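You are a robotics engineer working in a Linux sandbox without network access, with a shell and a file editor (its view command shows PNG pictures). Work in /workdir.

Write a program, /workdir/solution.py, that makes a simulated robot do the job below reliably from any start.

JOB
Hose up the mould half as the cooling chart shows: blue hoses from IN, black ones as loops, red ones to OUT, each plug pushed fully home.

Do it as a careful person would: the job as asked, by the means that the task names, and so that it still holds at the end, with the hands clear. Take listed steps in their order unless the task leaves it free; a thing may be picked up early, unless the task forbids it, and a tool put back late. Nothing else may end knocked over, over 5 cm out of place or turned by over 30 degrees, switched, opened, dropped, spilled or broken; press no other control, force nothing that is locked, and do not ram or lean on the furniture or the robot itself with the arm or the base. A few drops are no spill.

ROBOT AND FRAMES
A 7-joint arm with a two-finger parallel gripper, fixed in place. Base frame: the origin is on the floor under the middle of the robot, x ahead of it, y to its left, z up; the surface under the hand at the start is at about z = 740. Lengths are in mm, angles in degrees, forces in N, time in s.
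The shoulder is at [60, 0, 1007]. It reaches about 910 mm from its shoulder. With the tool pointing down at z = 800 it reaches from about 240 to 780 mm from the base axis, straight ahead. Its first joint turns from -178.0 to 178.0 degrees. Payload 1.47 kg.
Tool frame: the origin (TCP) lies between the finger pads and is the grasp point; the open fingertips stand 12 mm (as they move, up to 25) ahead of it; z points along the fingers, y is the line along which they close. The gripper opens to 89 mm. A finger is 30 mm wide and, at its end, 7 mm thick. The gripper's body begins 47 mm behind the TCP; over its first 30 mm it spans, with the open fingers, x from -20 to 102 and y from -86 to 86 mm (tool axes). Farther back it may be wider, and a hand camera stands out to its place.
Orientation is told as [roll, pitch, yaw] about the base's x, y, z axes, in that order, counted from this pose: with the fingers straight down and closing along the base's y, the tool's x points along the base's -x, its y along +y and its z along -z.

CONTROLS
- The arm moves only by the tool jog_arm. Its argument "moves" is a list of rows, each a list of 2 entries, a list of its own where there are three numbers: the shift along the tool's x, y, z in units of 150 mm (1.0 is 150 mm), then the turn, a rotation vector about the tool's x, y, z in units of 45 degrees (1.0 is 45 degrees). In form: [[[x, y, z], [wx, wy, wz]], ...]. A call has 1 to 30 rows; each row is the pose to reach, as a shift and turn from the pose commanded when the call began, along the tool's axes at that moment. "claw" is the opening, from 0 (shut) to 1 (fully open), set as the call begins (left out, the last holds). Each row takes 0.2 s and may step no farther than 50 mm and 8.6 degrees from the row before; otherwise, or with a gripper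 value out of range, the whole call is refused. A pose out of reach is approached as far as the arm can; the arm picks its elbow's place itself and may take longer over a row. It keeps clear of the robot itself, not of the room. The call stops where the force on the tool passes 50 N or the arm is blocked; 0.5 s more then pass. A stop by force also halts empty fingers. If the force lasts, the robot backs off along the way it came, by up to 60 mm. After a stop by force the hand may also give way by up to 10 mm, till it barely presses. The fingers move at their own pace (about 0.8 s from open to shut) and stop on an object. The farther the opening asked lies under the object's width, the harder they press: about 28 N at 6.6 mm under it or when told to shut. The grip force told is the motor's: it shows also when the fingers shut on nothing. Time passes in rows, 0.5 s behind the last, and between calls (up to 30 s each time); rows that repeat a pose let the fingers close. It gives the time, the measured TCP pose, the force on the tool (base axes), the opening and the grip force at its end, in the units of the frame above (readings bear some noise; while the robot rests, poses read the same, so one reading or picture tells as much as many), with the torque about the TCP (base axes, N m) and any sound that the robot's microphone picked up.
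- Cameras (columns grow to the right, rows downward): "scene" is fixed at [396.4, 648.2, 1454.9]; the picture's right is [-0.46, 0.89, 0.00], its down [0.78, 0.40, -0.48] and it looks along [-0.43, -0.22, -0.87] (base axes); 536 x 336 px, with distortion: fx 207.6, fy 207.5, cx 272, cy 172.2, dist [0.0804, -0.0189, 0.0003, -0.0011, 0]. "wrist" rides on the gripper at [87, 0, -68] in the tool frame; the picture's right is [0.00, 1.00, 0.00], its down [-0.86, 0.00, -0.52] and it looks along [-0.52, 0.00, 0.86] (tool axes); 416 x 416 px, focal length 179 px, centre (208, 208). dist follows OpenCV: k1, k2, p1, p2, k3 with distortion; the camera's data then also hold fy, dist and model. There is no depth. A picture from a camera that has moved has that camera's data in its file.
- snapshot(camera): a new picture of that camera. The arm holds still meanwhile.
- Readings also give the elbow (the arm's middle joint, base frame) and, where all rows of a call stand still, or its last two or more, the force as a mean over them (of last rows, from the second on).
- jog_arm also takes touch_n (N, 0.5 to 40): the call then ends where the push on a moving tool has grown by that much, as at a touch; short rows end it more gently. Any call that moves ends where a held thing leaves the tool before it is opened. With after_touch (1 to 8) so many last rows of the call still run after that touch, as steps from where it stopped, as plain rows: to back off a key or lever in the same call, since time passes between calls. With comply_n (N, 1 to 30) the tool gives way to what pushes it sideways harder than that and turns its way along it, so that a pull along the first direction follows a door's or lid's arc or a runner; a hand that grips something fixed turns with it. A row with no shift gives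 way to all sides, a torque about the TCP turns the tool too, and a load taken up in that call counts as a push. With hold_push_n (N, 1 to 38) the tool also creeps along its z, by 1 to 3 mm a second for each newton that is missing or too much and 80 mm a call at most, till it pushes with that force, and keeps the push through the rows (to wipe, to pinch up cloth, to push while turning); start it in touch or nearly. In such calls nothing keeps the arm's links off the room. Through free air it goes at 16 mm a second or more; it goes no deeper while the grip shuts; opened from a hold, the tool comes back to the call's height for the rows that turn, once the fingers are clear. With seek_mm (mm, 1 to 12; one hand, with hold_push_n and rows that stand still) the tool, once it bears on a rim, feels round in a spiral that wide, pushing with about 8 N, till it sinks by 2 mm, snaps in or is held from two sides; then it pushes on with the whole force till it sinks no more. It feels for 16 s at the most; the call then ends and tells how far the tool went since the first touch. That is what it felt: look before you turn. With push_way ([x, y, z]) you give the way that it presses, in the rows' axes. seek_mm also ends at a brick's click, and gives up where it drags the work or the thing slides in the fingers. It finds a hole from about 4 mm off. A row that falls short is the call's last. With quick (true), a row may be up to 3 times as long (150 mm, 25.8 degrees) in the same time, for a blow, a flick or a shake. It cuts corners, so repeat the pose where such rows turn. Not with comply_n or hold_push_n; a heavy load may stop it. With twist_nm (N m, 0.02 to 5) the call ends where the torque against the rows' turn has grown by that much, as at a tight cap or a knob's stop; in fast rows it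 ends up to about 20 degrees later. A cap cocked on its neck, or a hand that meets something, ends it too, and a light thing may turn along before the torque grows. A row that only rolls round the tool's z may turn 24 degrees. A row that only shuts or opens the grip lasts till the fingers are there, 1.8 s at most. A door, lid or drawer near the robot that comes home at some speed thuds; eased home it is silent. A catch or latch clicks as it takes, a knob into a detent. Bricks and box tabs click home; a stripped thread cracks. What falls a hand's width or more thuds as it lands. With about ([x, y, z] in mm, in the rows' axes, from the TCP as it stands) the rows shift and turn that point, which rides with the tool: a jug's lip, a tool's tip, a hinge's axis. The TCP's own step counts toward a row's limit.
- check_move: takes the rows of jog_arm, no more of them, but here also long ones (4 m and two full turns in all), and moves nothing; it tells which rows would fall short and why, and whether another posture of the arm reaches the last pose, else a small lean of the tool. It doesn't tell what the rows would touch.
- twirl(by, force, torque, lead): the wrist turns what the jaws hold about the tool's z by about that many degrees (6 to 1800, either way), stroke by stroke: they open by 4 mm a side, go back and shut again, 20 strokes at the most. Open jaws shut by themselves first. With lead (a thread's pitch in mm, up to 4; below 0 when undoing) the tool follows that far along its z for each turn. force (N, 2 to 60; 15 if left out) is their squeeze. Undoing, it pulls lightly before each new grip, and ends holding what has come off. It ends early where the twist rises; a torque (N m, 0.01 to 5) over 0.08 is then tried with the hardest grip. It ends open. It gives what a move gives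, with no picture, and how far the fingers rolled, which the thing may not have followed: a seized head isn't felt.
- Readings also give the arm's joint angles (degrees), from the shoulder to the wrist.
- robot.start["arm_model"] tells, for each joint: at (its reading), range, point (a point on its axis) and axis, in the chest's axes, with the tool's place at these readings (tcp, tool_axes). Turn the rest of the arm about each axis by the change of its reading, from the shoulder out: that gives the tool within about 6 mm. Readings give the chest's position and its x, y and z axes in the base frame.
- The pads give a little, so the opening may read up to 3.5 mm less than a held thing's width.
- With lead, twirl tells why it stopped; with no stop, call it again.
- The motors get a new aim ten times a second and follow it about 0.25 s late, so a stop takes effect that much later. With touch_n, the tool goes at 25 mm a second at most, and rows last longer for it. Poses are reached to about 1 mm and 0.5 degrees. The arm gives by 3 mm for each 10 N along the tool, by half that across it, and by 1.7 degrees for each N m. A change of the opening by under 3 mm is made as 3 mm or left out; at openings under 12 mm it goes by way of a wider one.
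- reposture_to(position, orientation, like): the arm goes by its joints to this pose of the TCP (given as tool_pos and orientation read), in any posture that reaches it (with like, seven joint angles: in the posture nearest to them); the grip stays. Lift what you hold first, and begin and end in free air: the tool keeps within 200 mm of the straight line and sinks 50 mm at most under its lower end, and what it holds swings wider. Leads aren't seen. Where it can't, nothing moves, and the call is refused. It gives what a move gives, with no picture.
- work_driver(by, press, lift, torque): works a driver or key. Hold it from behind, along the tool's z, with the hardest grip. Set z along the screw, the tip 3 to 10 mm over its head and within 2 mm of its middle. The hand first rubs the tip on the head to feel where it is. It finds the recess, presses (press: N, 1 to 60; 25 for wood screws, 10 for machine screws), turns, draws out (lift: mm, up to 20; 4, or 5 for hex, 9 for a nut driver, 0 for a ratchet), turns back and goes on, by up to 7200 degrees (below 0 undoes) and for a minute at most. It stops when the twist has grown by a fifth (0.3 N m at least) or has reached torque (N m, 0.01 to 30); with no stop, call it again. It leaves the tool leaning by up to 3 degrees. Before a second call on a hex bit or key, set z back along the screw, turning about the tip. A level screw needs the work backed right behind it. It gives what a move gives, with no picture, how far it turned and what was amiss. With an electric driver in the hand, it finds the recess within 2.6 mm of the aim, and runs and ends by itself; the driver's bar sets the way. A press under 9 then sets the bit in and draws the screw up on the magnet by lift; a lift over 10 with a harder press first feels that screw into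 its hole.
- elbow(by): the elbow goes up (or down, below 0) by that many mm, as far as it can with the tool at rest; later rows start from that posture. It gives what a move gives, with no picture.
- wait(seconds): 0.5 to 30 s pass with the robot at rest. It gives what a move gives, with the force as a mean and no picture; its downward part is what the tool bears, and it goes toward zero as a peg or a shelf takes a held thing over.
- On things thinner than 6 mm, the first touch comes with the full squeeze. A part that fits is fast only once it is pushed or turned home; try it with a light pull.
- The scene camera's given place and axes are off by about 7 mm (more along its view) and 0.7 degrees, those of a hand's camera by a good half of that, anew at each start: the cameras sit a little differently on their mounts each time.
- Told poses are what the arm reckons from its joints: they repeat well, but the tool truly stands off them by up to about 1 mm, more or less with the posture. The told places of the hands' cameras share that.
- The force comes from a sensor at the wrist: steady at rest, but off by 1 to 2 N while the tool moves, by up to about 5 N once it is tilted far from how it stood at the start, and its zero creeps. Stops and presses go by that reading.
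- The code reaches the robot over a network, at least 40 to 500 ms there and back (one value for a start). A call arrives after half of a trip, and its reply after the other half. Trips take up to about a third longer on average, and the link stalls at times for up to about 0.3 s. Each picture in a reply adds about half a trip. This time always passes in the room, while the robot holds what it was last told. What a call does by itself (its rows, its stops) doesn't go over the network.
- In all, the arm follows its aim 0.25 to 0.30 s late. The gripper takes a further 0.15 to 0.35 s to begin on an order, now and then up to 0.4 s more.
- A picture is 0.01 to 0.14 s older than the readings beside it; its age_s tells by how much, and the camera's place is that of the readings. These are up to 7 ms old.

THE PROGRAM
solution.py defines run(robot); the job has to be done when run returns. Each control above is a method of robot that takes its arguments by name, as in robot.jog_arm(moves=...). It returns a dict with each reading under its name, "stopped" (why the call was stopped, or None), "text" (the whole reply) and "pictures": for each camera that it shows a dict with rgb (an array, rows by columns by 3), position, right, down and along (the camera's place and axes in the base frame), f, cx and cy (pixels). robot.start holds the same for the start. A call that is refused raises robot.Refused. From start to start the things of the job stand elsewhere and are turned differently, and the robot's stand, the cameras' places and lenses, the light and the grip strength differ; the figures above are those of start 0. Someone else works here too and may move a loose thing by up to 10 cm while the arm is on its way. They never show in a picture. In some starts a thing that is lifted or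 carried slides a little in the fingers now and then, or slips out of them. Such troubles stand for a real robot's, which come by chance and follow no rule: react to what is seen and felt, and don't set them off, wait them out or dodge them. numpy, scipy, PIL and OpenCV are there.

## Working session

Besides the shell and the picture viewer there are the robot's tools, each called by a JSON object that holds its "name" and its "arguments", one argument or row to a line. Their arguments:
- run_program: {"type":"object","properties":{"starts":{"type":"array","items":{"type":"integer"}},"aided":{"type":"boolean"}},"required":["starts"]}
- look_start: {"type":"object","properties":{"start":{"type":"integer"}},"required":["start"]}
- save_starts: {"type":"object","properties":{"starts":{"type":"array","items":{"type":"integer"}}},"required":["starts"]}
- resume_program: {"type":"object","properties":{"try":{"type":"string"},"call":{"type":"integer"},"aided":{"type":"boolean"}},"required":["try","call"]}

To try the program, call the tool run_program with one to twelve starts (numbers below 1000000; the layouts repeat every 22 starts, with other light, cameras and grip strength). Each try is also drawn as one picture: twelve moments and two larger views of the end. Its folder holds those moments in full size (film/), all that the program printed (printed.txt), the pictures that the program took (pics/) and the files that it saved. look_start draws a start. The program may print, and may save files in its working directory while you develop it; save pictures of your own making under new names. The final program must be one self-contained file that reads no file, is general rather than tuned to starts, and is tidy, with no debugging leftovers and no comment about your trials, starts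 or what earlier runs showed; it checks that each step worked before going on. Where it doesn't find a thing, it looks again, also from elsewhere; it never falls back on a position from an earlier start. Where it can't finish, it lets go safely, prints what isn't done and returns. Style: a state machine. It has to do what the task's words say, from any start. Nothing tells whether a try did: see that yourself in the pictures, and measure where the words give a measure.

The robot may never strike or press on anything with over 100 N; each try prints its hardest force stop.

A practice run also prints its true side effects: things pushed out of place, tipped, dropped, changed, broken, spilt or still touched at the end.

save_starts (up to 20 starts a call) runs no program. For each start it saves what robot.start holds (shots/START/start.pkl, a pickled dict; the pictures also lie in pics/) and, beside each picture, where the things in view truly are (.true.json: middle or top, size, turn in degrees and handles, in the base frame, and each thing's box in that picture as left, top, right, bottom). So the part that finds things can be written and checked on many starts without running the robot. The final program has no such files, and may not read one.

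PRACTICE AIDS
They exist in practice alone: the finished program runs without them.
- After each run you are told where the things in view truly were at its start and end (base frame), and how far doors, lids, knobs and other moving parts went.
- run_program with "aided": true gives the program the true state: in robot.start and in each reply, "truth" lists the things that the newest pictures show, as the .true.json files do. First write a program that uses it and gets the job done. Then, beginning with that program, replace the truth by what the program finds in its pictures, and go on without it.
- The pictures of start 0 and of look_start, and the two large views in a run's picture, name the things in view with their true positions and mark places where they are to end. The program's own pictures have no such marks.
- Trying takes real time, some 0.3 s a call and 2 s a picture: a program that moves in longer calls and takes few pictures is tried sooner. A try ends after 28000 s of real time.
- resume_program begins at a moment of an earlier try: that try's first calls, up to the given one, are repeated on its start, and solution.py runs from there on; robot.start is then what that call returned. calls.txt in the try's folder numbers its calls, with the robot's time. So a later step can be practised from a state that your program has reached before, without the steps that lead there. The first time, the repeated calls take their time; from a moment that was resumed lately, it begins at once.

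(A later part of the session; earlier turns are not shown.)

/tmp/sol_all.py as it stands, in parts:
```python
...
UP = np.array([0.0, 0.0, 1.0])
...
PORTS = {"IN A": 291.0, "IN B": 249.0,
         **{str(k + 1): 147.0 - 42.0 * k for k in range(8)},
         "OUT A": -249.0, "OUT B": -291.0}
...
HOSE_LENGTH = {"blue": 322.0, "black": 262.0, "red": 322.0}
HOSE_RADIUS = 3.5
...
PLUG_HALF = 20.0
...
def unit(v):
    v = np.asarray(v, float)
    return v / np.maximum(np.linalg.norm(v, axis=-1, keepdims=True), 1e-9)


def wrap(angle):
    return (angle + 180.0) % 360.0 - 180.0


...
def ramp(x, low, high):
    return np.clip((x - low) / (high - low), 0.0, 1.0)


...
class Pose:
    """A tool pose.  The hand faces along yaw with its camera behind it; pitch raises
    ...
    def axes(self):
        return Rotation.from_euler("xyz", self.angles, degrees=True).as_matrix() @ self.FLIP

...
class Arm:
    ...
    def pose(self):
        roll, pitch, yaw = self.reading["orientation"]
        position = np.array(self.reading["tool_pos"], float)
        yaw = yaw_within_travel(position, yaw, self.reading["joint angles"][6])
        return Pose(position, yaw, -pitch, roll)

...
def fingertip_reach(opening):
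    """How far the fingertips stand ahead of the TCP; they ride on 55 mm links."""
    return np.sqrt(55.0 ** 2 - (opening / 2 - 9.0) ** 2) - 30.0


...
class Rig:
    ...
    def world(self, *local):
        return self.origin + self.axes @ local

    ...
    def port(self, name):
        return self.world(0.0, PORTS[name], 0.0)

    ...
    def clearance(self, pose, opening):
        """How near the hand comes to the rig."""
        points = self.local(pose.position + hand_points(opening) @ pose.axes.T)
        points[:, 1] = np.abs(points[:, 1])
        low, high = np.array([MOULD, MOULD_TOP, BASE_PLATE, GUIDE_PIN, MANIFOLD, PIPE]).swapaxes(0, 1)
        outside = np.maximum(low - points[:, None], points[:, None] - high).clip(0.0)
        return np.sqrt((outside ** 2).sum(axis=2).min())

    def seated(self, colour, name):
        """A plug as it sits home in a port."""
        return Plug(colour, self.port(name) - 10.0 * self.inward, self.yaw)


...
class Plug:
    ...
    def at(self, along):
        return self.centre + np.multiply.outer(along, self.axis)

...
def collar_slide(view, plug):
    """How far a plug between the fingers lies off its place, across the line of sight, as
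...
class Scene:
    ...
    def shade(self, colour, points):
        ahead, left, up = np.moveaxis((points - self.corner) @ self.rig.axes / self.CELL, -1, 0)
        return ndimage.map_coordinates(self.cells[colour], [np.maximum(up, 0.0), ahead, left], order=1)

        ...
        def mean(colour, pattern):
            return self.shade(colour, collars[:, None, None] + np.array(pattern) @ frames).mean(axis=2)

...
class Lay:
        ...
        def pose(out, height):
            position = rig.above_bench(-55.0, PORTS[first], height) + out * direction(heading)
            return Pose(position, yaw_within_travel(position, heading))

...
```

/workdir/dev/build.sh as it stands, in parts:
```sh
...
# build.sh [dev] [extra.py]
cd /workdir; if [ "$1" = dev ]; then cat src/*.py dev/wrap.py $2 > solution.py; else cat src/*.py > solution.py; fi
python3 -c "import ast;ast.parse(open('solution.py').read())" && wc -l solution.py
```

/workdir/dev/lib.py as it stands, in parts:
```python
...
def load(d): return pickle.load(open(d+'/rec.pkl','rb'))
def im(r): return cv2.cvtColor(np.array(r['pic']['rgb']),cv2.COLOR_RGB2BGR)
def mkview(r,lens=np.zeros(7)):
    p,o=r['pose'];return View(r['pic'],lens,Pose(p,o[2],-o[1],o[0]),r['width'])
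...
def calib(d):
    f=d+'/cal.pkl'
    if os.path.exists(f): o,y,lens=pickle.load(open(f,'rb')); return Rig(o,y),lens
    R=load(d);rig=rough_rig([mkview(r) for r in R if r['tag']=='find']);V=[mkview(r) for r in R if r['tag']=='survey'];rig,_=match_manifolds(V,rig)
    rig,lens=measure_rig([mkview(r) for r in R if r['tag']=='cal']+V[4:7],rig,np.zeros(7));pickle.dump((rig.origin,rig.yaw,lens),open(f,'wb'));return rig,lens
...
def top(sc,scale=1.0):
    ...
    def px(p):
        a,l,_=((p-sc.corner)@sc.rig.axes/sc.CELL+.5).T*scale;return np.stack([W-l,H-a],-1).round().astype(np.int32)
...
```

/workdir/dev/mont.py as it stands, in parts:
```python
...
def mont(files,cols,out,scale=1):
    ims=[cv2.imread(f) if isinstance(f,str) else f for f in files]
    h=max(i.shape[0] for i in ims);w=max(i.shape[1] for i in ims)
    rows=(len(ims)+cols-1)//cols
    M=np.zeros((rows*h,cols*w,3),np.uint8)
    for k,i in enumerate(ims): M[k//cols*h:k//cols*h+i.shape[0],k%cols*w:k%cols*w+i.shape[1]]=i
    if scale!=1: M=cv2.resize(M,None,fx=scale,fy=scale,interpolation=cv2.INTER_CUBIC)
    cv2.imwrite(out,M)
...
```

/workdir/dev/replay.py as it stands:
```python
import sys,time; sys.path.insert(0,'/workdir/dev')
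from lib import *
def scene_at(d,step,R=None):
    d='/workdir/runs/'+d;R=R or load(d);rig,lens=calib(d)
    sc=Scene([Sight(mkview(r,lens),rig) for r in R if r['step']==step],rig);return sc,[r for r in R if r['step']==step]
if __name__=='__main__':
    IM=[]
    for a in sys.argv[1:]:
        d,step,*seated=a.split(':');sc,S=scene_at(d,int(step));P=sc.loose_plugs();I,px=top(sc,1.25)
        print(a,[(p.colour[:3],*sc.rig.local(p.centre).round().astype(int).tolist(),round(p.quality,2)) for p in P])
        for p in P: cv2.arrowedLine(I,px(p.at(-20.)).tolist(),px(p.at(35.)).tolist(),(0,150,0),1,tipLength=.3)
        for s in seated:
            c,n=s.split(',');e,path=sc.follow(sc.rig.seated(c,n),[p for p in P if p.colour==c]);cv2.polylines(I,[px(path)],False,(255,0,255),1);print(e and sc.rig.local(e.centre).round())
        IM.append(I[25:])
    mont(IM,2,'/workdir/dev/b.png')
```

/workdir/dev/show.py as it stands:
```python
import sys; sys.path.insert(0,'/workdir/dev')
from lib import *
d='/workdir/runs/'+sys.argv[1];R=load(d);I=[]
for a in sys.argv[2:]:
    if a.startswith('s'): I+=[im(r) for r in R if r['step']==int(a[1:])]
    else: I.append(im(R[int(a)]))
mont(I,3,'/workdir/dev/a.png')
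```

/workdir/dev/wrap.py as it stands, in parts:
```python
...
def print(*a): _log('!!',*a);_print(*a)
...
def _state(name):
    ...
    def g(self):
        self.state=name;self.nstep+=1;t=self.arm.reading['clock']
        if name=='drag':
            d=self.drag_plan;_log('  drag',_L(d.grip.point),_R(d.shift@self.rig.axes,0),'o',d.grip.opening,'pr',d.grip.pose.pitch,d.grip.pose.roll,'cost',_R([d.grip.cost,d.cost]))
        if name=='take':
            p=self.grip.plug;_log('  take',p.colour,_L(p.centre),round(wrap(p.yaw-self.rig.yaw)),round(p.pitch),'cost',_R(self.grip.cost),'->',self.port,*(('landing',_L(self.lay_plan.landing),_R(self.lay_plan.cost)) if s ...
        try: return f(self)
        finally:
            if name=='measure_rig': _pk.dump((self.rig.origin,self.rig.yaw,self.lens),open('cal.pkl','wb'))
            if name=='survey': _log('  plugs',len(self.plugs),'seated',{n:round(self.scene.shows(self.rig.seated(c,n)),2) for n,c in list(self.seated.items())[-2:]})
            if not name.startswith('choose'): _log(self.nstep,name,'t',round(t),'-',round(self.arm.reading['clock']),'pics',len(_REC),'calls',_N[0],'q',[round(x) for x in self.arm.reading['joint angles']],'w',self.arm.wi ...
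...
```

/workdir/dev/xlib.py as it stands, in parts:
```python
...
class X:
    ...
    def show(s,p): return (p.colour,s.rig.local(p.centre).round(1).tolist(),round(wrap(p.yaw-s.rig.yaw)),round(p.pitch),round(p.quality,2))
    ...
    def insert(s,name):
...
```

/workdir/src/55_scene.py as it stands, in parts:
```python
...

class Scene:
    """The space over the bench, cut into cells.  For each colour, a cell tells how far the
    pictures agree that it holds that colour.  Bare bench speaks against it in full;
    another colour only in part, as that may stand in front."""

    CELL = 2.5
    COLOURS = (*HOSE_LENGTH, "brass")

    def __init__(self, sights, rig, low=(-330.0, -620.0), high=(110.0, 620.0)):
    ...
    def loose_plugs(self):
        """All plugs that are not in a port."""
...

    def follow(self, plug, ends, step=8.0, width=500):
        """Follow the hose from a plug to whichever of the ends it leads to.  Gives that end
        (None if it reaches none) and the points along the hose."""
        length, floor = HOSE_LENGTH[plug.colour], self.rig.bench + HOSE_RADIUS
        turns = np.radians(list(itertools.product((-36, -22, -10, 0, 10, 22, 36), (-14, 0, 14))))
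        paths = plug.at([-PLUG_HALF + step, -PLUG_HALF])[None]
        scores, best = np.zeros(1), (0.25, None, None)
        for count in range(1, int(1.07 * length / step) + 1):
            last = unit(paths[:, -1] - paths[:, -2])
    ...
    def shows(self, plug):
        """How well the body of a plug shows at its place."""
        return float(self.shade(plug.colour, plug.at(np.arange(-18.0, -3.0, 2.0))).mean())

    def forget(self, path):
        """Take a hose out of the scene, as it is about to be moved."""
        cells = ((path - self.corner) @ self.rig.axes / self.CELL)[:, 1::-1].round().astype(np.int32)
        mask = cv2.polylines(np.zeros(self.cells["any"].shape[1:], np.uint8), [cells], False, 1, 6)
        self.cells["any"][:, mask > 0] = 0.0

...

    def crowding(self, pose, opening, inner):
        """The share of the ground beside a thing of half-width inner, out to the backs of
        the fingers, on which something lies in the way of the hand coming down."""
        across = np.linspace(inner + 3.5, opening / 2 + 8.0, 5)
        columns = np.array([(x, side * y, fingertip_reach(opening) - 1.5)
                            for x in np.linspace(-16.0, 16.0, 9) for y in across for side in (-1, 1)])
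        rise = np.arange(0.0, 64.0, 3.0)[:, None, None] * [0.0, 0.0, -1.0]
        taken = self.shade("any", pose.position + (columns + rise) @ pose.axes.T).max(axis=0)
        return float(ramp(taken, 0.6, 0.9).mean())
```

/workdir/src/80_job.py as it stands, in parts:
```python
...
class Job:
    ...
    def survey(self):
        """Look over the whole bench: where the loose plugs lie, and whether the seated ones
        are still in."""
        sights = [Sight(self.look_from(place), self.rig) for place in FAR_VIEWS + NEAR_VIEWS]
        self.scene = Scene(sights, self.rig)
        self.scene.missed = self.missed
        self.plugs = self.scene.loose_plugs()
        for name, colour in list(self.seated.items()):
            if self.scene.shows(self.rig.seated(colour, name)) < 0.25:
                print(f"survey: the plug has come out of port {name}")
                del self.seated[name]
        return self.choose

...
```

View /workdir/dev/b.png

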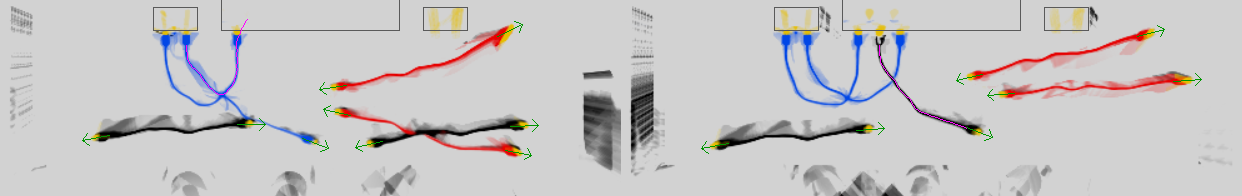

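View /workdir/dev/a.png

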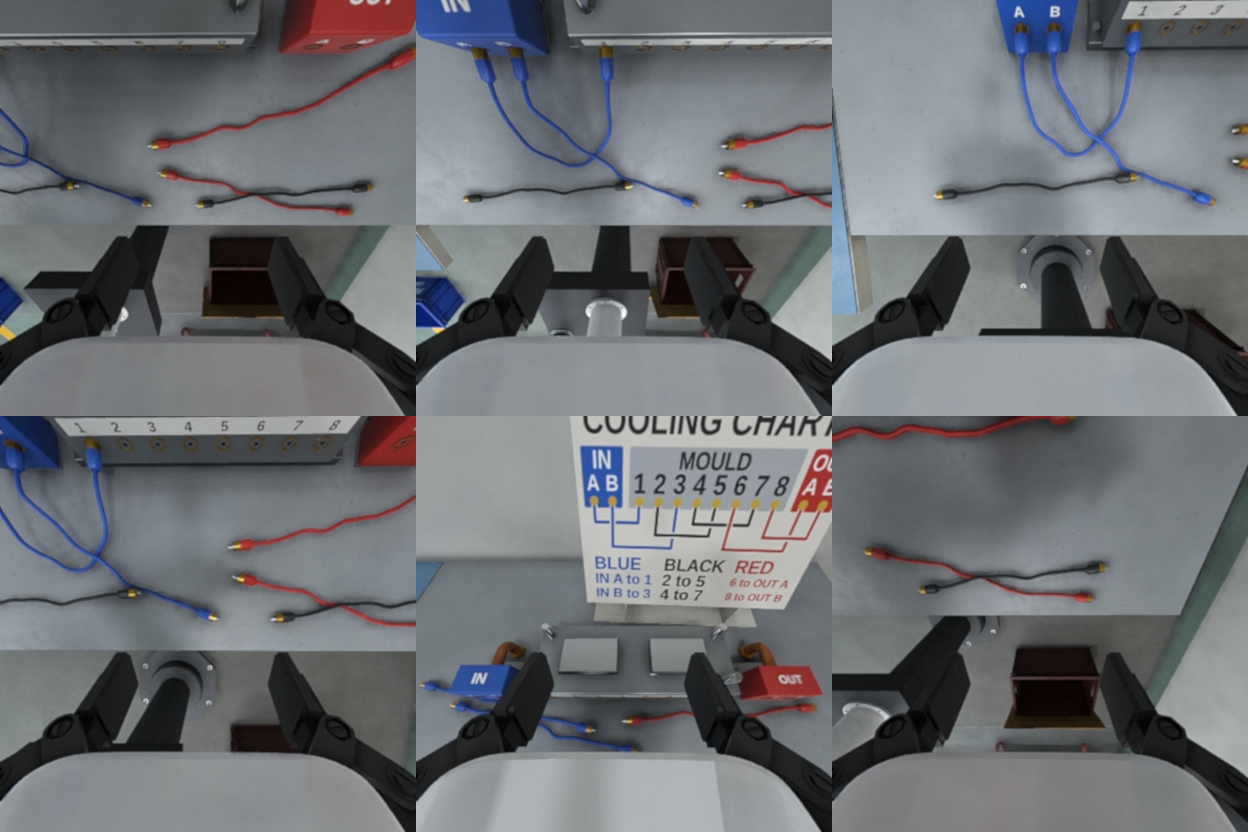

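```bash
cd /workdir && cat > dev/lg.sh <<'E'
#!/bin/bash
# lg.sh run : compact log
sed -e 's/stopped in row/row/; s/: the force on the tool changed by as much as was asked; the commanded pose now lies on the row.s line, as far along as the tool got/ touch/; s/ calls [0-9]*//; s/, /,/g; s/ q \[[^]]*\]//' /workdir/runs/$1/log.txt
E
chmod +x dev/lg.sh; dev/lg.sh 016_start7 | grep -n 'red \|port 6\|OUT\|drag ' | grep -v seated | cut -c1-170 | sed -n '14,75p'
```

```text
81:  drag [-49,150,-8] [-150.0,109.0,0.0] o 20.0 pr 0.0 0.0 cost [3.4,5.2]
83:58 drag t 571 - 587 pics 99 w 4.8
121:  drag [-295,100,-46] [90.0,100.0,0.0] o 26.0 pr 0.0 0.0 cost [0.1,0.8]
123:87 drag t 854 - 882 pics 141 w 88.8
274:  drag [-35,-79,101] [-109.0,-79.0,0.0] o 20.0 pr 0.0 0.0 cost [0.5,1.3]
275:208 drag t 1869 - 1886 pics 331 w 0.0
292:  drag [-56,-18,-3] [-49.0,10.0,0.0] o 20.0 pr 0.0 0.0 cost [1.1,1.7]
294:226 drag t 1975 - 1990 pics 358 w 20.0
299:  drag [-31,-228,-39] [-88.0,19.0,0.0] o 26.0 pr -15.0 17.0 cost [1.8,2.4]
301:232 drag t 2009 - 2029 pics 365 w 26.4
306:  take red [-112,-52,-40] 97 -4 cost 0.0 -> OUT A landing [-160,55,-40] 0.3
312:  push OUT A (0,0) True -3.9:0 0.0:0 1.2:3 2.0:6 2.9:11 4.3:12 4.7:16 5.2:20 9.5:17snap off [-0.2,-0.3]
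316:  take red [-185,10,-40] 90 0 cost 0.0 -> 6
329:!! plug_in: the plug did not go into port 6
333:  take red [-147,3,-39] 82 -2 cost 0.0 -> 6
346:!! plug_in: the plug did not go into port 6
350:  take red [-162,7,-40] 87 4 cost 0.0 -> 6
363:!! plug_in: the plug did not go into port 6
367:  take red [-149,19,-40] 85 4 cost 0.2 -> 6
380:!! plug_in: the plug did not go into port 6
384:  take red [-168,17,-40] 92 4 cost 0.4 -> 6
397:!! plug_in: the plug did not go into port 6
401:  take red [-162,16,-40] 89 3 cost 0.0 -> 6
414:!! plug_in: the plug did not go into port 6
418:  take red [-146,2,-40] 77 -1 cost 0.0 -> 6
431:!! plug_in: the plug did not go into port 6
435:  take red [-110,-42,-40] 48 0 cost 0.1 -> 6
448:!! plug_in: the plug did not go into port 6
452:  take red [-159,-45,-39] 59 -8 cost 2.4 -> 6
459:  drag [-235,-320,-44] [90.0,100.0,0.0] o 20.0 pr 0.0 0.0 cost [0.6,1.3]
461:307 drag t 3444 - 3475 pics 490 w 88.8
464:  take red [-151,-309,-40] -97 -13 cost 0.6 -> OUT B landing [-235,-24,-40] 0.3
470:  push OUT B (0,0) False -2.5:0 -0.2:0 1.3:5 1.8:10 2.2:17 -5.4:-0 off [-0.4,0.2]
471:  push OUT B (0,4) False -3.3:0 0.0:1 -0.2:5 -0.2:12 -0.3:15 -0.1:22 -5.6:-0 off [-0.3,3.9]
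472:  push OUT B (0,-4) False -2.8:0 -0.1:0 -0.1:5 -0.0:11 0.0:17 -5.6:-0 off [0.1,-4.2]
473:  push OUT B (4,0) False -2.8:0 0.1:0 0.0:5 1.2:5 1.5:11 1.8:17 2.5:26 2.7:31 2.8:37 3.0:44 -5.5:-0 off [3.4,0.4]
474:  push OUT B (-4,0) False -3.0:0 -0.1:1 -0.1:6 -0.0:10 -0.0:17 -0.1:20 -5.6:-0 off [-4.1,-0.2]
475:  push OUT B (0,8) False -3.1:-0 0.2:1 0.1:6 0.1:11 0.3:16 0.3:20 -6.0:-0 off [0.0,7.9]
476:  push OUT B (0,-8) False -2.5:0 0.1:1 0.2:5 0.2:9 0.2:16 0.2:19 -6.0:0 off [-0.2,-7.4]
478:!! plug_in: the plug did not go into port OUT B
482:  take red [-129,-264,-41] 3 -2 cost 0.0 -> OUT B landing [-235,-24,-40] 0.5
488:  push OUT B (0,0) False -3.1:-0 -0.2:-0 1.8:5 2.5:9 3.0:15 3.6:18 4.1:23 4.5:33 4.6:36 4.7:38 5.0:46 -5.7:-0 off [0.7,0.3]
489:  push OUT B (0,4) False -3.3:0 -0.4:0 1.9:3 2.5:5 2.9:14 3.2:19 3.3:25 3.8:31 3.9:36 4.0:40 3.9:45 -5.5:0 off [0.3,4.4]
490:  push OUT B (0,-4) False -2.7:0 0.4:-0 0.4:4 0.4:8 0.5:13 0.4:18 -5.7:-0 off [-0.2,-3.6]
491:  push OUT B (4,0) False -2.6:-0 0.2:0 0.6:3 2.2:7 2.7:12 3.1:19 3.9:25 4.2:27 4.5:38 4.7:37 5.0:45 -6.0:0 off [4.3,0.2]
492:  push OUT B (-4,0) False -3.1:-0 0.1:0 0.4:4 0.3:11 0.4:13 0.3:20 -5.7:0 off [-3.6,0.4]
493:  push OUT B (0,8) False -3.3:0 -0.5:-0 0.4:5 0.4:9 0.5:13 0.4:18 -5.8:-0 off [0.8,7.3]
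494:  push OUT B (0,-8) False -3.5:0 0.3:1 0.5:5 0.5:8 0.6:14 0.5:20 -5.4:0 off [-0.1,-8.5]
496:!! plug_in: the plug did not go into port OUT B
500:  take red [-149,-283,-41] 1 -2 cost 0.0 -> OUT B landing [-235,-24,-40] 0.5
506:  push OUT B (0,0) False -2.8:0 -0.1:-0 1.3:3 2.9:5 3.3:13 3.9:17 4.2:24 4.5:28 4.9:38 5.0:38 5.0:47 -5.3:-0 off [1.3,0.5]
507:  push OUT B (0,4) False -2.6:0 -0.5:0 1.2:3 2.5:6 2.8:13 3.4:19 3.9:25 3.9:31 4.0:37 4.5:39 5.2:43 -6.3:0 off [0.8,4.8]
508:  push OUT B (0,-4) False -3.5:-0 0.3:0 0.7:5 0.7:9 0.7:14 0.7:19 -6.0:0 off [0.8,-3.3]
509:  push OUT B (4,0) False -3.4:0 0.3:0 0.7:4 0.6:9 2.1:9 2.7:16 3.2:23 3.4:29 3.7:34 4.0:38 4.3:45 -6.6:-0 off [5.1,0.4]
510:  push OUT B (-4,0) False -2.9:0 0.1:0 0.6:4 0.6:9 0.6:14 0.7:20 -6.1:0 off [-3.2,0.2]
511:  push OUT B (0,8) False -2.9:-0 -0.2:0 0.6:4 0.6:8 0.6:13 0.7:19 -5.8:-0 off [1.1,8.1]
512:  push OUT B (0,-8) False -3.5:0 -0.3:-0 0.7:3 0.8:9 0.7:13 0.8:18 -6.2:-0 off [0.9,-7.2]
514:!! plug_in: the plug did not go into port OUT B
518:  drag [-156,-118,106] [-40.0,-29.0,0.0] o 20.0 pr 0.0 0.0 cost [0.5,0.8]
519:338 drag t 3982 - 4000 pics 533 w 0.0
524:  take red [-129,-269,-41] 1 -3 cost 0.0 -> OUT B landing [-235,-24,-40] 0.5
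530:  push OUT B (0,0) False -3.8:0 -0.7:0 0.9:2 0.9:8 3.2:14 3.5:18 4.1:26 4.5:29 4.6:33 4.9:42 -6.2:-0 off [0.1,-1.1]
```

```bash
cd /workdir && dev/lg.sh 016_start7 | sed -n '304,331p;464,469p' | cut -c1-170; grep -A8 -m1 'take red \[-151' runs/016_start7/log.txt | grep carry;  grep -n 'slide' runs/016_start2/log.txt runs/016_start7/log.txt | awk '{s=$3; if (s=="None" || s>2 || s<-1.5) print}' | cut -c1-150; python3 - <<'E'
import pickle
R=pickle.load(open('runs/016_start7/rec.pkl','rb'))
print([(i,r['tag'],r['step']) for i,r in enumerate(R) if r['tag']=='carry'][-14:])
E
```

```text
  plugs 7 seated {'1': 0.83,'IN B': 0.8}
234 survey t 2033 - 2048 pics 372 w 88.8
  take red [-112,-52,-40] 97 -4 cost 0.0 -> OUT A landing [-160,55,-40] 0.3
  slide 0.0 held [10.7,0.0,17.8] true [11.5,-0.2,16.6]
238 take t 2048 - 2070 pics 376 w 16.8
239 lay t 2070 - 2093 pics 376 w 16.8
  slide -0.5 held [10.7,0.0,17.8] true [11.5,0.0,16.8]
240 carry t 2093 - 2096 pics 377 w 16.8
  push OUT A (0,0) True -3.9:0 0.0:0 1.2:3 2.0:6 2.9:11 4.3:12 4.7:16 5.2:20 9.5:17snap off [-0.2,-0.3]
241 plug_in t 2096 - 2117 pics 377 w 88.8
  plugs 7 seated {'IN B': 0.81,'OUT A': 0.85}
242 survey t 2117 - 2132 pics 384 w 88.8
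  take red [-185,10,-40] 90 0 cost 0.0 -> 6
  slide 0.5 held [11.9,0.0,18.6] true [12.4,0.3,18.2]
245 take t 2132 - 2152 pics 388 w 16.8
  slide 0.25 held [11.9,0.0,18.6] true [63.0,-42.7,54.7]
246 carry t 2152 - 2160 pics 389 w 16.8
  push 6 (0,0) False -3.1:1 -0.7:0 1.5:3 2.7:8 3.1:11 4.2:15 4.4:20 4.6:24 4.9:29 4.9:34 6.5:37 7.1:39 8.9:40 9.9:42 -6.4:-0 off [-1.6,0.9]
  push 6 (0,4) False -3.1:0 -0.4:0 2.8:0 5.4:0 6.8:4 7.6:8 8.0:14 8.1:18 8.1:24 8.2:29 8.5:33 8.8:38 8.9:41 -6.3:0 off [-1.2,5.9]
  push 6 (0,-4) False -3.5:0 -0.4:0 2.3:0 5.2:1 5.6:6 5.7:12 5.6:18 -6.0:-0 off [-0.9,-3.0]
  push 6 (4,0) False -3.1:-0 -0.3:-0 2.4:1 5.3:1 5.8:6 7.4:7 8.1:12 8.7:19 8.8:23 9.2:29 9.1:32 9.4:37 10.0:41 10.9:43 -5.8:0 off [3.0,1.8]
  push 6 (-4,0) False -3.5:0 -0.5:0 2.0:0 5.7:0 7.0:3 7.0:9 7.0:15 7.0:19 -6.6:-0 off [-5.1,1.5]
  push 6 (0,8) False -3.4:0 -0.7:-0 1.5:2 2.1:6 2.8:11 7.3:9 7.3:14 7.3:18 7.3:27 7.2:32 7.3:35 8.2:38 10.6:40 10.7:42 -6.3:-0 off [-2.0,9.1]
  push 6 (0,-8) False -2.4:0 -0.5:-0 2.6:0 5.5:0 8.2:0 9.7:4 10.5:9 10.5:13 10.5:21 -6.5:-0 off [-1.6,-6.3]
247 plug_in t 2160 - 2274 pics 389 w 16.8
!! plug_in: the plug did not go into port 6
248 recover t 2274 - 2287 pics 389 w 88.4
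  plugs 8 seated {'IN B': 0.83,'OUT A': 0.86}
  take red [-151,-309,-40] -97 -13 cost 0.6 -> OUT B landing [-235,-24,-40] 0.3
  slide 0.0 held [9.8,0.0,18.7] true [10.2,0.5,17.8]
312 take t 3491 - 3518 pics 501 w 16.4
313 lay t 3518 - 3542 pics 501 w 16.4
  slide 0.0 held [9.8,0.0,18.7] true [10.9,-0.2,18.2]
314 carry t 3542 - 3544 pics 502 w 16.4
314 carry t 3542 - 3544 pics 502 calls 2291 q [-34, 46, -2, 77, -29, 44, -17] w 16.4
runs/016_start2/log.txt:122:  slide -3.0 held [10.3, -0.0, 19.1] true [9.5, 0.3, 16.8]
runs/016_start2/log.txt:195:  slide -2.25 held [9.7, 0.0, 18.8] true [8.8, -0.4, 16.9]
runs/016_start2/log.txt:223:  slide -1.75 held [10.9, 0.0, 17.4] true [10.9, -0.2, 17.3]
runs/016_start2/log.txt:251:  slide None held [9.9, 0.0, 18.4] true [9.9, -0.6, 18.8]
runs/016_start2/log.txt:258:  slide None held [11.5, 0.0, 18.6] true [11.2, -0.1, 19.3]
runs/016_start2/log.txt:287:  slide 5.0 held [10.6, 0.0, 17.8] true [12.0, 0.1, 18.2]
runs/016_start2/log.txt:311:  slide 4.0 held [9.9, 0.0, 19.3] true [11.1, -0.8, 20.1]
runs/016_start7/log.txt:127:  slide -2.25 held [10.6, 0.0, 19.5] true [9.3, 0.7, 17.0]
runs/016_start7/log.txt:136:  slide -2.75 held [10.5, 0.0, 19.2] true [8.7, 0.6, 15.8]
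runs/016_start7/log.txt:163:  slide -1.75 held [10.4, 0.0, 18.7] true [10.2, -0.2, 16.4]
[(376, 'carry', 240), (388, 'carry', 246), (400, 'carry', 253), (412, 'carry', 260), (424, 'carry', 267), (436, 'carry', 274), (448, 'carry', 281), (460, 'carry', 288), (472, 'carry', 295), (501, 'carry', 314), (513, 'carry', 323), (525, 'carry', 332), (544, 'carry', 346), (563, 'carry', 360)]
```

```bash
cd /workdir && python3 dev/show.py 016_start7 379 388 400 501 513 391; grep 'push 6 (0, 0)' runs/016_start7/log.txt | cut -c1-200; grep -B1 'plug_in t' runs/016_start7/log.txt | grep -o 'push [^(]*\|q \[.*\]' | paste - - | sed -n '4,8p;14,15p'
```

```text
  push 6 (0, 0) False -3.1:1 -0.7:0 1.5:3 2.7:8 3.1:11 4.2:15 4.4:20 4.6:24 4.9:29 4.9:34 6.5:37 7.1:39 8.9:40 9.9:42 -6.4:-0 off [-1.6, 0.9]
  push 6 (0, 0) False -2.4:-0 0.1:-0 2.1:5 3.3:8 3.6:11 4.3:15 4.7:22 5.1:24 5.0:30 5.4:34 6.6:36 7.5:38 8.4:40 9.2:41 -5.7:-0 off [-0.8, 0.4]
  push 6 (0, 0) False -3.3:0 0.1:1 1.5:5 2.4:8 2.8:10 3.7:16 3.9:20 4.2:25 4.4:30 4.8:33 6.3:36 7.4:38 8.5:39 9.1:40 -5.7:0 off [-0.8, 0.5]
  push 6 (0, 0) False -2.2:0 0.1:1 1.6:5 2.5:7 3.6:11 4.0:16 4.0:20 4.2:26 4.7:31 5.3:34 6.5:36 7.1:38 8.1:39 8.9:42 -5.6:-0 off [1.1, -0.7]
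  push 6 (0, 0) False -2.4:-0 0.3:0 2.0:6 3.2:10 4.3:13 4.5:18 4.7:25 5.0:30 5.2:33 5.7:36 6.9:38 8.1:39 8.5:41 -5.2:-0 off [1.4, 0.5]
  push 6 (0, 0) False -2.4:0 0.4:0 1.9:4 3.0:8 4.2:11 4.4:16 4.6:21 4.8:25 5.1:31 5.3:34 6.8:36 8.5:38 9.4:39 9.8:41 -5.7:-0 off [-1.0, -0.5]
  push 6 (0, 0) False -2.9:0 -0.1:0 1.7:4 2.7:8 3.8:12 4.0:17 4.3:21 4.6:27 4.5:30 5.3:33 6.6:35 8.3:38 8.7:39 9.5:42 -5.8:0 off [-0.4, -0.1]
  push 6 (0, 0) False -2.8:0 -0.1:0 1.5:4 2.8:8 3.5:9 3.8:16 4.2:22 4.3:25 4.7:30 6.3:31 7.1:34 7.6:37 8.0:39 8.7:41 -5.7:0 off [0.2, -0.1]
push 2 	q [-11, 27, 4, 85, -2, 68, -6]
push 5 	q [-10, 34, -13, 75, 7, 72, -23]
push 4 	q [4, 34, -26, 79, 15, 72, -23]
push OUT A 	q [-26, 46, -6, 59, -13, 67, -26]
push 6 	q [-22, 41, -2, 86, 2, 52, -25]
push 6 	q [-18, 42, -7, 86, 6, 53, -26]
push 6 	q [-20, 42, -5, 86, 4, 52, -26]
```

View /workdir/dev/a.png

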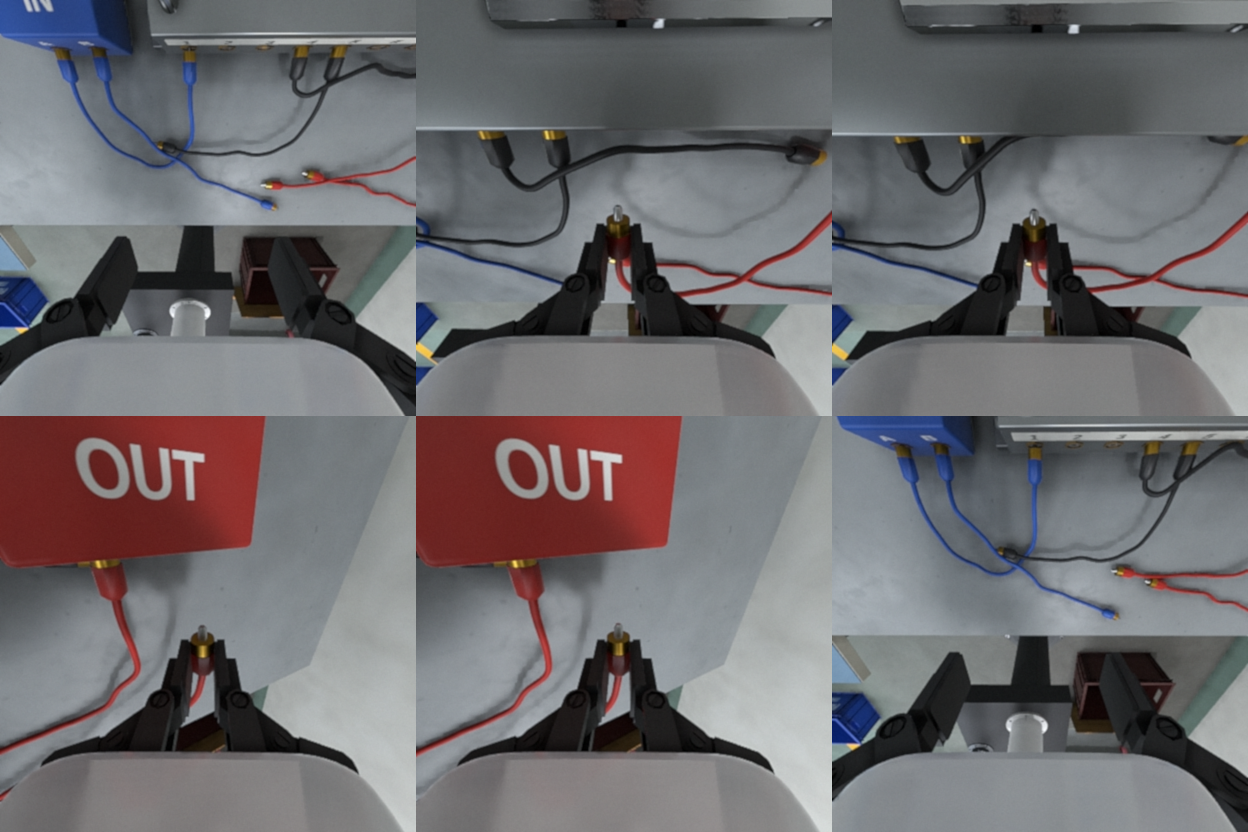

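```bash
cd /workdir
cat > /tmp/t.py <<'E'
import sys; sys.path.insert(0,'/workdir/dev')
from replay import *
for d,steps in (('016_start2',(4,32,40,48)),('016_start7',(35,234,242))):
    R=load('runs/'+d)
    for st in steps:
        sc,S=scene_at(d,st,R);rig=sc.rig
        print(d,st,' '.join(f"{n}:{sc.shade('brass',np.array([rig.port(n)-a*rig.inward+z*UP for a in (4,6,8) for z in (0,4)])).mean():.2f}/{sc.shade('any',np.array([rig.port(n)-a*rig.inward for a in range(24,42,3)])).mean():.2f}" for n in PORTS))
    if d=='016_start7':
        print(rig.clearance(Pose(rig.world(-46,-6,-12),rig.yaw+97+180,0,-17),26.),[round(rig.clearance(Pose(rig.world(-46,-6,-12),rig.yaw+y,0,-17),26.),1) for y in (85,90,95,100)])
R=load('runs/016_start2');rig,lens=calib('runs/016_start2');I=[]
for i,r in enumerate(R):
    if r['width']<20:
        v=mkview(r,lens);P=v.pose;s=collar_slide(v,Plug('blue',P.position+P.axes@r['held'],P.yaw+180,-P.pitch))
        if s is None or abs(s)>2: print(i,s);I.append(cv2.resize(im(r)[170:290,148:268],None,fx=2.6,fy=2.6,interpolation=cv2.INTER_CUBIC))
mont(I[:8],4,'dev/a.png')
E
python3 /tmp/t.py
```

```text
016_start2 4 IN A:0.00/0.18 IN B:0.00/0.05 1:0.01/0.00 2:0.01/0.00 3:0.02/0.00 4:0.02/0.00 5:0.02/0.00 6:0.02/0.00 7:0.03/0.00 8:0.02/0.00 OUT A:0.17/0.00 OUT B:0.12/0.02
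016_start2 32 IN A:0.45/0.84 IN B:0.41/0.85 1:0.40/0.90 2:0.02/0.00 3:0.40/0.89 4:0.02/0.00 5:0.02/0.00 6:0.01/0.00 7:0.02/0.00 8:0.03/0.00 OUT A:0.17/0.00 OUT B:0.13/0.02
016_start2 40 IN A:0.47/0.84 IN B:0.43/0.83 1:0.38/0.89 2:0.70/0.71 3:0.40/0.89 4:0.03/0.00 5:0.02/0.00 6:0.02/0.00 7:0.03/0.00 8:0.03/0.00 OUT A:0.16/0.00 OUT B:0.12/0.02
016_start2 48 IN A:0.48/0.86 IN B:0.43/0.85 1:0.40/0.89 2:0.71/0.68 3:0.43/0.89 4:0.03/0.00 5:0.76/0.59 6:0.03/0.00 7:0.05/0.00 8:0.04/0.00 OUT A:0.16/0.00 OUT B:0.11/0.03
016_start7 35 IN A:0.64/0.80 IN B:0.40/0.85 1:0.44/0.87 2:0.02/0.00 3:0.01/0.00 4:0.02/0.00 5:0.02/0.00 6:0.01/0.00 7:0.02/0.00 8:0.02/0.00 OUT A:0.22/0.00 OUT B:0.17/0.02
016_start7 234 IN A:0.75/0.74 IN B:0.42/0.85 1:0.84/0.80 2:0.01/0.00 3:0.02/0.00 4:0.79/0.51 5:0.83/0.59 6:0.02/0.00 7:0.03/0.20 8:0.03/0.18 OUT A:0.22/0.09 OUT B:0.18/0.02
016_start7 242 IN A:0.75/0.77 IN B:0.40/0.85 1:0.84/0.80 2:0.01/0.00 3:0.02/0.00 4:0.80/0.48 5:0.82/0.59 6:0.02/0.00 7:0.03/0.19 8:0.03/0.18 OUT A:0.71/0.92 OUT B:0.17/0.00
0.0 [np.float64(6.2), np.float64(7.2), np.float64(6.2), np.float64(5.4)]
161 -3.0
249 -2.25
317 None
328 None
370 5.0
402 4.0
```

View /workdir/dev/a.png

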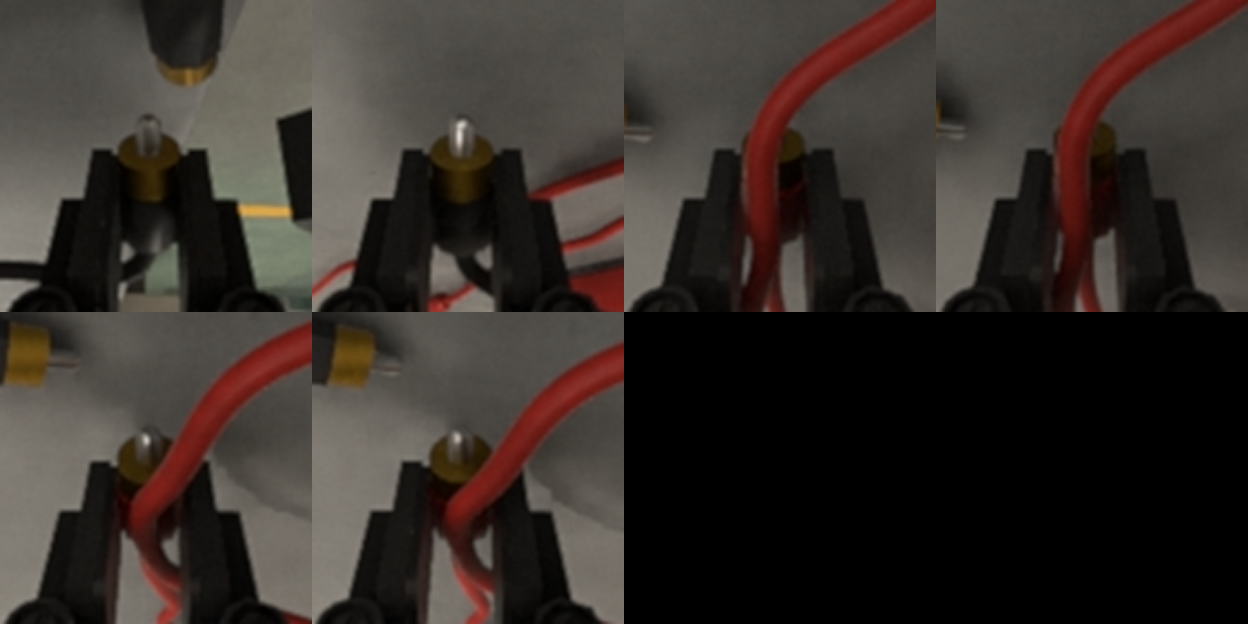

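```bash
cd /workdir && python3 - <<'E'
def sub(f,a,b):
    s=open(f).read();assert a in s,(f,a);open(f,'w').write(s.replace(a,b,1))
s=open('src/55_scene.py').read()
a=s.index('    def follow(');b=s.index('    def forget(')
s=s[:a]+'''    def follow(self, plug, ends, step=8.0, width=300):
        """Follow the hose from a plug to whichever of the ends it leads to.  Gives that end
        (None if it reaches none) and the points along the hose."""
        length, floor = HOSE_LENGTH[plug.colour], self.rig.bench + HOSE_RADIUS
        ends = [end for end in ends
                if np.linalg.norm(end.at(-PLUG_HALF) - plug.at(-PLUG_HALF)) < length + 20.0]
        turns = np.radians(list(itertools.product((-36, -22, -10, 0, 10, 22, 36), (-14, 0, 14))))
        paths = plug.at([-PLUG_HALF + step, -PLUG_HALF])[None]
        scores, best = np.zeros(1), (0.25, None, None)
        for count in range(1, int((1.07 if ends else 1.0) * length / step) + 1):
            last = unit(paths[:, -1] - paths[:, -2])
            yaw = np.arctan2(last[:, 1:2], last[:, :1]) + turns[:, 0]
            pitch = np.arcsin(last[:, 2:]) + turns[:, 1]
            way = np.dstack([np.cos(yaw) * np.cos(pitch), np.sin(yaw) * np.cos(pitch), np.sin(pitch)])
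            tips = paths[:, -1:] + step * way
            tips[..., 2] = np.maximum(tips[..., 2], floor)
            seen = self.shade(plug.colour, np.stack([tips, (tips + paths[:, -1:]) / 2])).mean(axis=0)
            totals = (scores[:, None] + seen - turns ** 2 @ [1.0, 2.5]).ravel()
            tips, way = tips.reshape(-1, 3), way.reshape(-1, 3)
            gaps = [np.linalg.norm(tips - end.at(-PLUG_HALF), axis=1) for end in ends] or [0.0]
            astray = np.maximum(np.min(gaps, axis=0) - (1.07 * length - count * step + 10.0), 0.0)
            keep = varied_best(totals - 0.1 * astray, np.hstack([tips / [3.0, 3.0, 4.0], 2.0 * way]), width)
            paths = np.concatenate([paths[keep // len(turns)], tips[keep, None]], axis=1)
            scores = totals[keep]
            for end, gap in zip(ends, gaps):
                rating = (scores / count - (gap[keep] / 25.0) ** 2 - 0.3 * (1.0 - way[keep] @ end.axis)
                          - ((count * step - length) / 60.0) ** 2)
                if rating.max() > best[0]:
                    best = (rating.max(), end, paths[rating.argmax(), 1:])
        if best[1]:
            return best[1:]
        return self.follow(plug, []) if ends else (None, paths[scores.argmax(), 1:])

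    def plugged(self, name):
        """Whether a collar and the start of a hose stand out of a port."""
        port, inward = self.rig.port(name), self.rig.inward
        collar = self.shade("brass", port + 2.0 * UP - np.outer([4.0, 6.0, 8.0], inward))
        stub = self.shade("any", port - np.outer(np.arange(24.0, 42.0, 3.0), inward))
        return collar.mean() + stub.mean() > 0.6

'''+s[b:]
s=s.replace('''class Scene:''','''def varied_best(scores, states, count):
    """Indices of high scores that have different states and do not all crowd in one place,
    which is told by a state's first three numbers."""
    def cells(values):
        return values.round().astype(np.int64) @ 1021 ** np.arange(values.shape[1])

    order = np.argsort(-scores)
    order = order[np.sort(np.unique(cells(states[order]), return_index=True)[1])]
    places = cells(states[order, :3] / 4.0)
    grouped = np.argsort(places, kind="stable")
    rank = np.empty(len(order))
    rank[grouped] = np.arange(len(order)) - np.searchsorted(places[grouped], places[grouped])
    return order[np.argsort(0.12 * rank - scores[order])[:count]]


class Scene:''',1)
a=s.index('    def crowding(')
s=s[:a]+'''    def crowding(self, pose, opening, inner):
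        """How much lies in the way of the hand coming down on a thing of half-width inner:
        beside it, out to the backs of the fingers, or above it."""
        def taken(across, heights):
            points = np.array(list(itertools.product(np.linspace(-16.0, 16.0, 9), across, -heights)))
            points[:, 2] += fingertip_reach(opening)
            shade = self.shade("any", pose.position + points @ pose.axes.T).reshape(-1, len(heights))
            return ramp(shade.max(axis=1), 0.6, 0.9).mean()

        beside = np.linspace(inner + 3.5, opening / 2 + 8.0, 5)
        return float(taken(np.r_[beside, -beside], np.arange(1.5, 66.0, 3.0))
                     + taken(np.linspace(-9.0, 9.0, 5), np.arange(14.0 + 2.2 * inner, 66.0, 3.0)))
'''
open('src/55_scene.py','w').write(s)
sub('src/80_job.py','''        for name, colour in list(self.seated.items()):
            if self.scene.shows(self.rig.seated(colour, name)) < 0.25:''','''        for name in list(self.seated):
            if not self.scene.plugged(name):''')
sub('dev/wrap.py',''','seated',{n:round(self.scene.shows(self.rig.seated(c,n)),2) for n,c in list(self.seated.items())[-2:]})''',')')
E
cat > dev/t_trace.py <<'E'
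import sys; sys.path.insert(0,'/workdir/dev')
from replay import *
d=sys.argv[1];R=load('/workdir/runs/'+d);steps=sorted({r['step'] for r in R if r['tag']=='survey'});IM=[]
if len(sys.argv)>2: steps=[steps[int(i)] for i in sys.argv[2:] if int(i)<len(steps)]
for st in steps:
    sc,S=scene_at(d,st,R);rig=sc.rig;t0=time.time();P=sc.loose_plugs();t1=time.time();H={};I,px=top(sc,1.25);bad=0
    for r in S:
        for t in r['truth'] or []:
            if 'corners' in t: H[tuple(np.round(np.array(t['centre'])/6))]=t
    def paired(a,b): return any(all(min(np.linalg.norm(np.array(c)-q) for c in h['corners'])<25 for q in (a,b)) for h in H.values())
    T=[]
    for h in H.values():
        for a,b in (h['corners'],h['corners'][::-1]):
            n=min(PORTS,key=lambda n:np.linalg.norm(rig.port(n)-a))
            if np.linalg.norm(rig.port(n)-a)<36 and a[2]>775 and b[2]<775: T.append(rig.seated(h['name'].split()[0],n))
    for p in P+T:
        if p in P and any(paired(p.centre,q.centre) for q in T): continue
        e,path=sc.follow(p,[q for q in P if q is not p and q.colour==p.colour])
        ok=e is not None and paired(p.centre,e.centre)
        cv2.arrowedLine(I,px(p.at(-20.)).tolist(),px(p.at(35.)).tolist(),(0,150,0),1,tipLength=.3)
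        if not ok: bad+=1;cv2.polylines(I,[px(path)],False,(255,0,255),1)
    print(st,len(P),len(T),'bad',bad,round(t1-t0,1),round(time.time()-t1,1),[n for n in PORTS if sc.plugged(n)])
    if bad: cv2.putText(I,str(st),(5,45),0,.6,(0,0,0),2);IM.append(I[25:])
if IM: mont(IM[:8],2,f'/workdir/dev/b_{d[-1]}.png')
E
(python3 dev/t_trace.py 016_start2 0 1 3 5 6 8 11 14 17 20 24 28 32 35 > /tmp/a.txt & python3 dev/t_trace.py 016_start7 0 2 3 5 11 14 18 22 26 30 34 38 42 46 50 54 > /tmp/b.txt; wait); cat /tmp/a.txt /tmp/b.txt | tr -d "'"
```

```text
Traceback (most recent call last):
  File "/workdir/dev/t_trace.py", line 13, in <module>
    for a,b in (h['corners'],h['corners'][::-1]):
        ^^^
ValueError: too many values to unpack (expected 2)
Traceback (most recent call last):
  File "/workdir/dev/t_trace.py", line 13, in <module>
    for a,b in (h['corners'],h['corners'][::-1]):
        ^^^
ValueError: too many values to unpack (expected 2)
```

```bash
cd /workdir && python3 - <<'E'
import pickle
R=pickle.load(open('runs/016_start2/rec.pkl','rb'))
for t in R[75]['truth'][:4]: print(t)
E
sed -i "s/for a,b in (h\['corners'\],h\['corners'\]\[::-1\]):/for a,b in ((h['corners'][0],h['corners'][-1]),(h['corners'][-1],h['corners'][0])):/" dev/t_trace.py
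(python3 dev/t_trace.py 016_start2 0 1 3 5 6 8 11 14 17 20 24 28 32 35 > /tmp/a.txt & python3 dev/t_trace.py 016_start7 0 2 3 5 11 14 18 22 26 30 34 38 42 46 50 54 > /tmp/b.txt; wait); cat /tmp/a.txt /tmp/b.txt | tr -d "'"
```

```text
{'name': 'blue hose', 'centre': [325.0, 423.0, 776.0], 'corners': [[270.0, 462.0, 775.0], [371.0, 367.0, 772.0], [435.0, 406.0, 788.0], [304.0, 537.0, 788.0]], 'top_z': 788.0}
{'name': 'blue hose plug', 'centre': [449.0, 420.0, 788.0], 'size': [17.0, 17.0, 40.0], 'yaw': 135.0, 'tilt': 90, 'foot_top_z': [777.0, 799.0]}
{'name': 'blue hose plug', 'centre': [318.0, 551.0, 788.0], 'size': [17.0, 17.0, 40.0], 'yaw': 173.0, 'tilt': 91, 'foot_top_z': [779.0, 797.0]}
{'name': 'blue hose', 'centre': [278.0, 464.0, 773.0], 'corners': [[223.0, 477.0, 767.0], [277.0, 404.0, 760.0], [376.0, 465.0, 788.0], [274.0, 567.0, 787.0]], 'top_z': 788.0}
4 12 0 bad 0 2.7 1.4 []
12 11 0 bad 1 3.0 1.3 [IN A]
26 9 1 bad 2 2.4 1.1 [IN A, IN B, 1]
40 7 1 bad 2 2.1 0.8 [IN A, IN B, 1, 2, 3]
48 6 1 bad 3 2.0 0.9 [IN A, IN B, 1, 2, 3, 5]
62 9 1 bad 6 2.5 1.2 [IN A, IN B, 1, 2, 3, 5]
83 6 3 bad 1 2.3 0.8 [IN A, IN B, 1, 2, 3, 5]
104 6 2 bad 2 1.7 1.2 [IN A, IN B, 1, 2, 3, 5]
125 10 2 bad 6 2.3 1.6 [IN A, IN B, 1, 2, 3, 5]
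146 6 1 bad 3 2.7 0.8 [IN A, IN B, 1, 2, 3, 5]
174 6 2 bad 2 2.2 0.8 [IN A, IN B, 1, 2, 3, 5]
200 8 3 bad 7 2.9 1.6 [IN A, IN B, 1, 2, 3, 5, 6, OUT A]
225 5 2 bad 3 1.8 0.8 [IN A, IN B, 1, 2, 3, 5, 6, OUT A]
244 4 2 bad 2 1.5 0.6 [IN A, IN B, 1, 2, 3, 5, 6, OUT A]
4 12 0 bad 0 3.4 1.2 []
13 12 0 bad 0 2.2 1.3 []
21 11 0 bad 1 2.5 1.2 [IN A]
35 9 1 bad 2 2.4 1.0 [IN A, IN B, 1]
68 8 2 bad 2 2.1 0.9 [IN A, IN B, 1, 2]
88 6 1 bad 3 3.4 0.8 [IN A, IN B, 1, 2, 5]
116 6 1 bad 3 1.9 0.8 [IN A, IN B, 1, 2, 5]
144 7 1 bad 4 2.3 0.8 [IN A, IN B, 1, 2, 5]
172 6 1 bad 3 2.0 0.8 [IN A, IN B, 1, 2, 5]
200 7 1 bad 4 2.6 1.1 [IN A, IN B, 1, 4, 5]
222 7 1 bad 4 2.7 0.9 [IN A, IN B, 1, 4, 5]
249 8 1 bad 7 4.4 1.1 [IN A, IN B, 1, 4, 5, OUT A]
277 6 1 bad 5 3.0 1.1 [IN A, IN B, 1, 4, 5, OUT A]
303 7 1 bad 6 2.6 1.1 [IN A, IN B, 1, 4, 5, OUT A]
335 7 1 bad 6 2.3 1.0 [IN A, IN B, 1, 4, 5, OUT A]
363 7 1 bad 6 2.1 1.0 [IN A, IN B, 1, 4, 5, OUT A]
```

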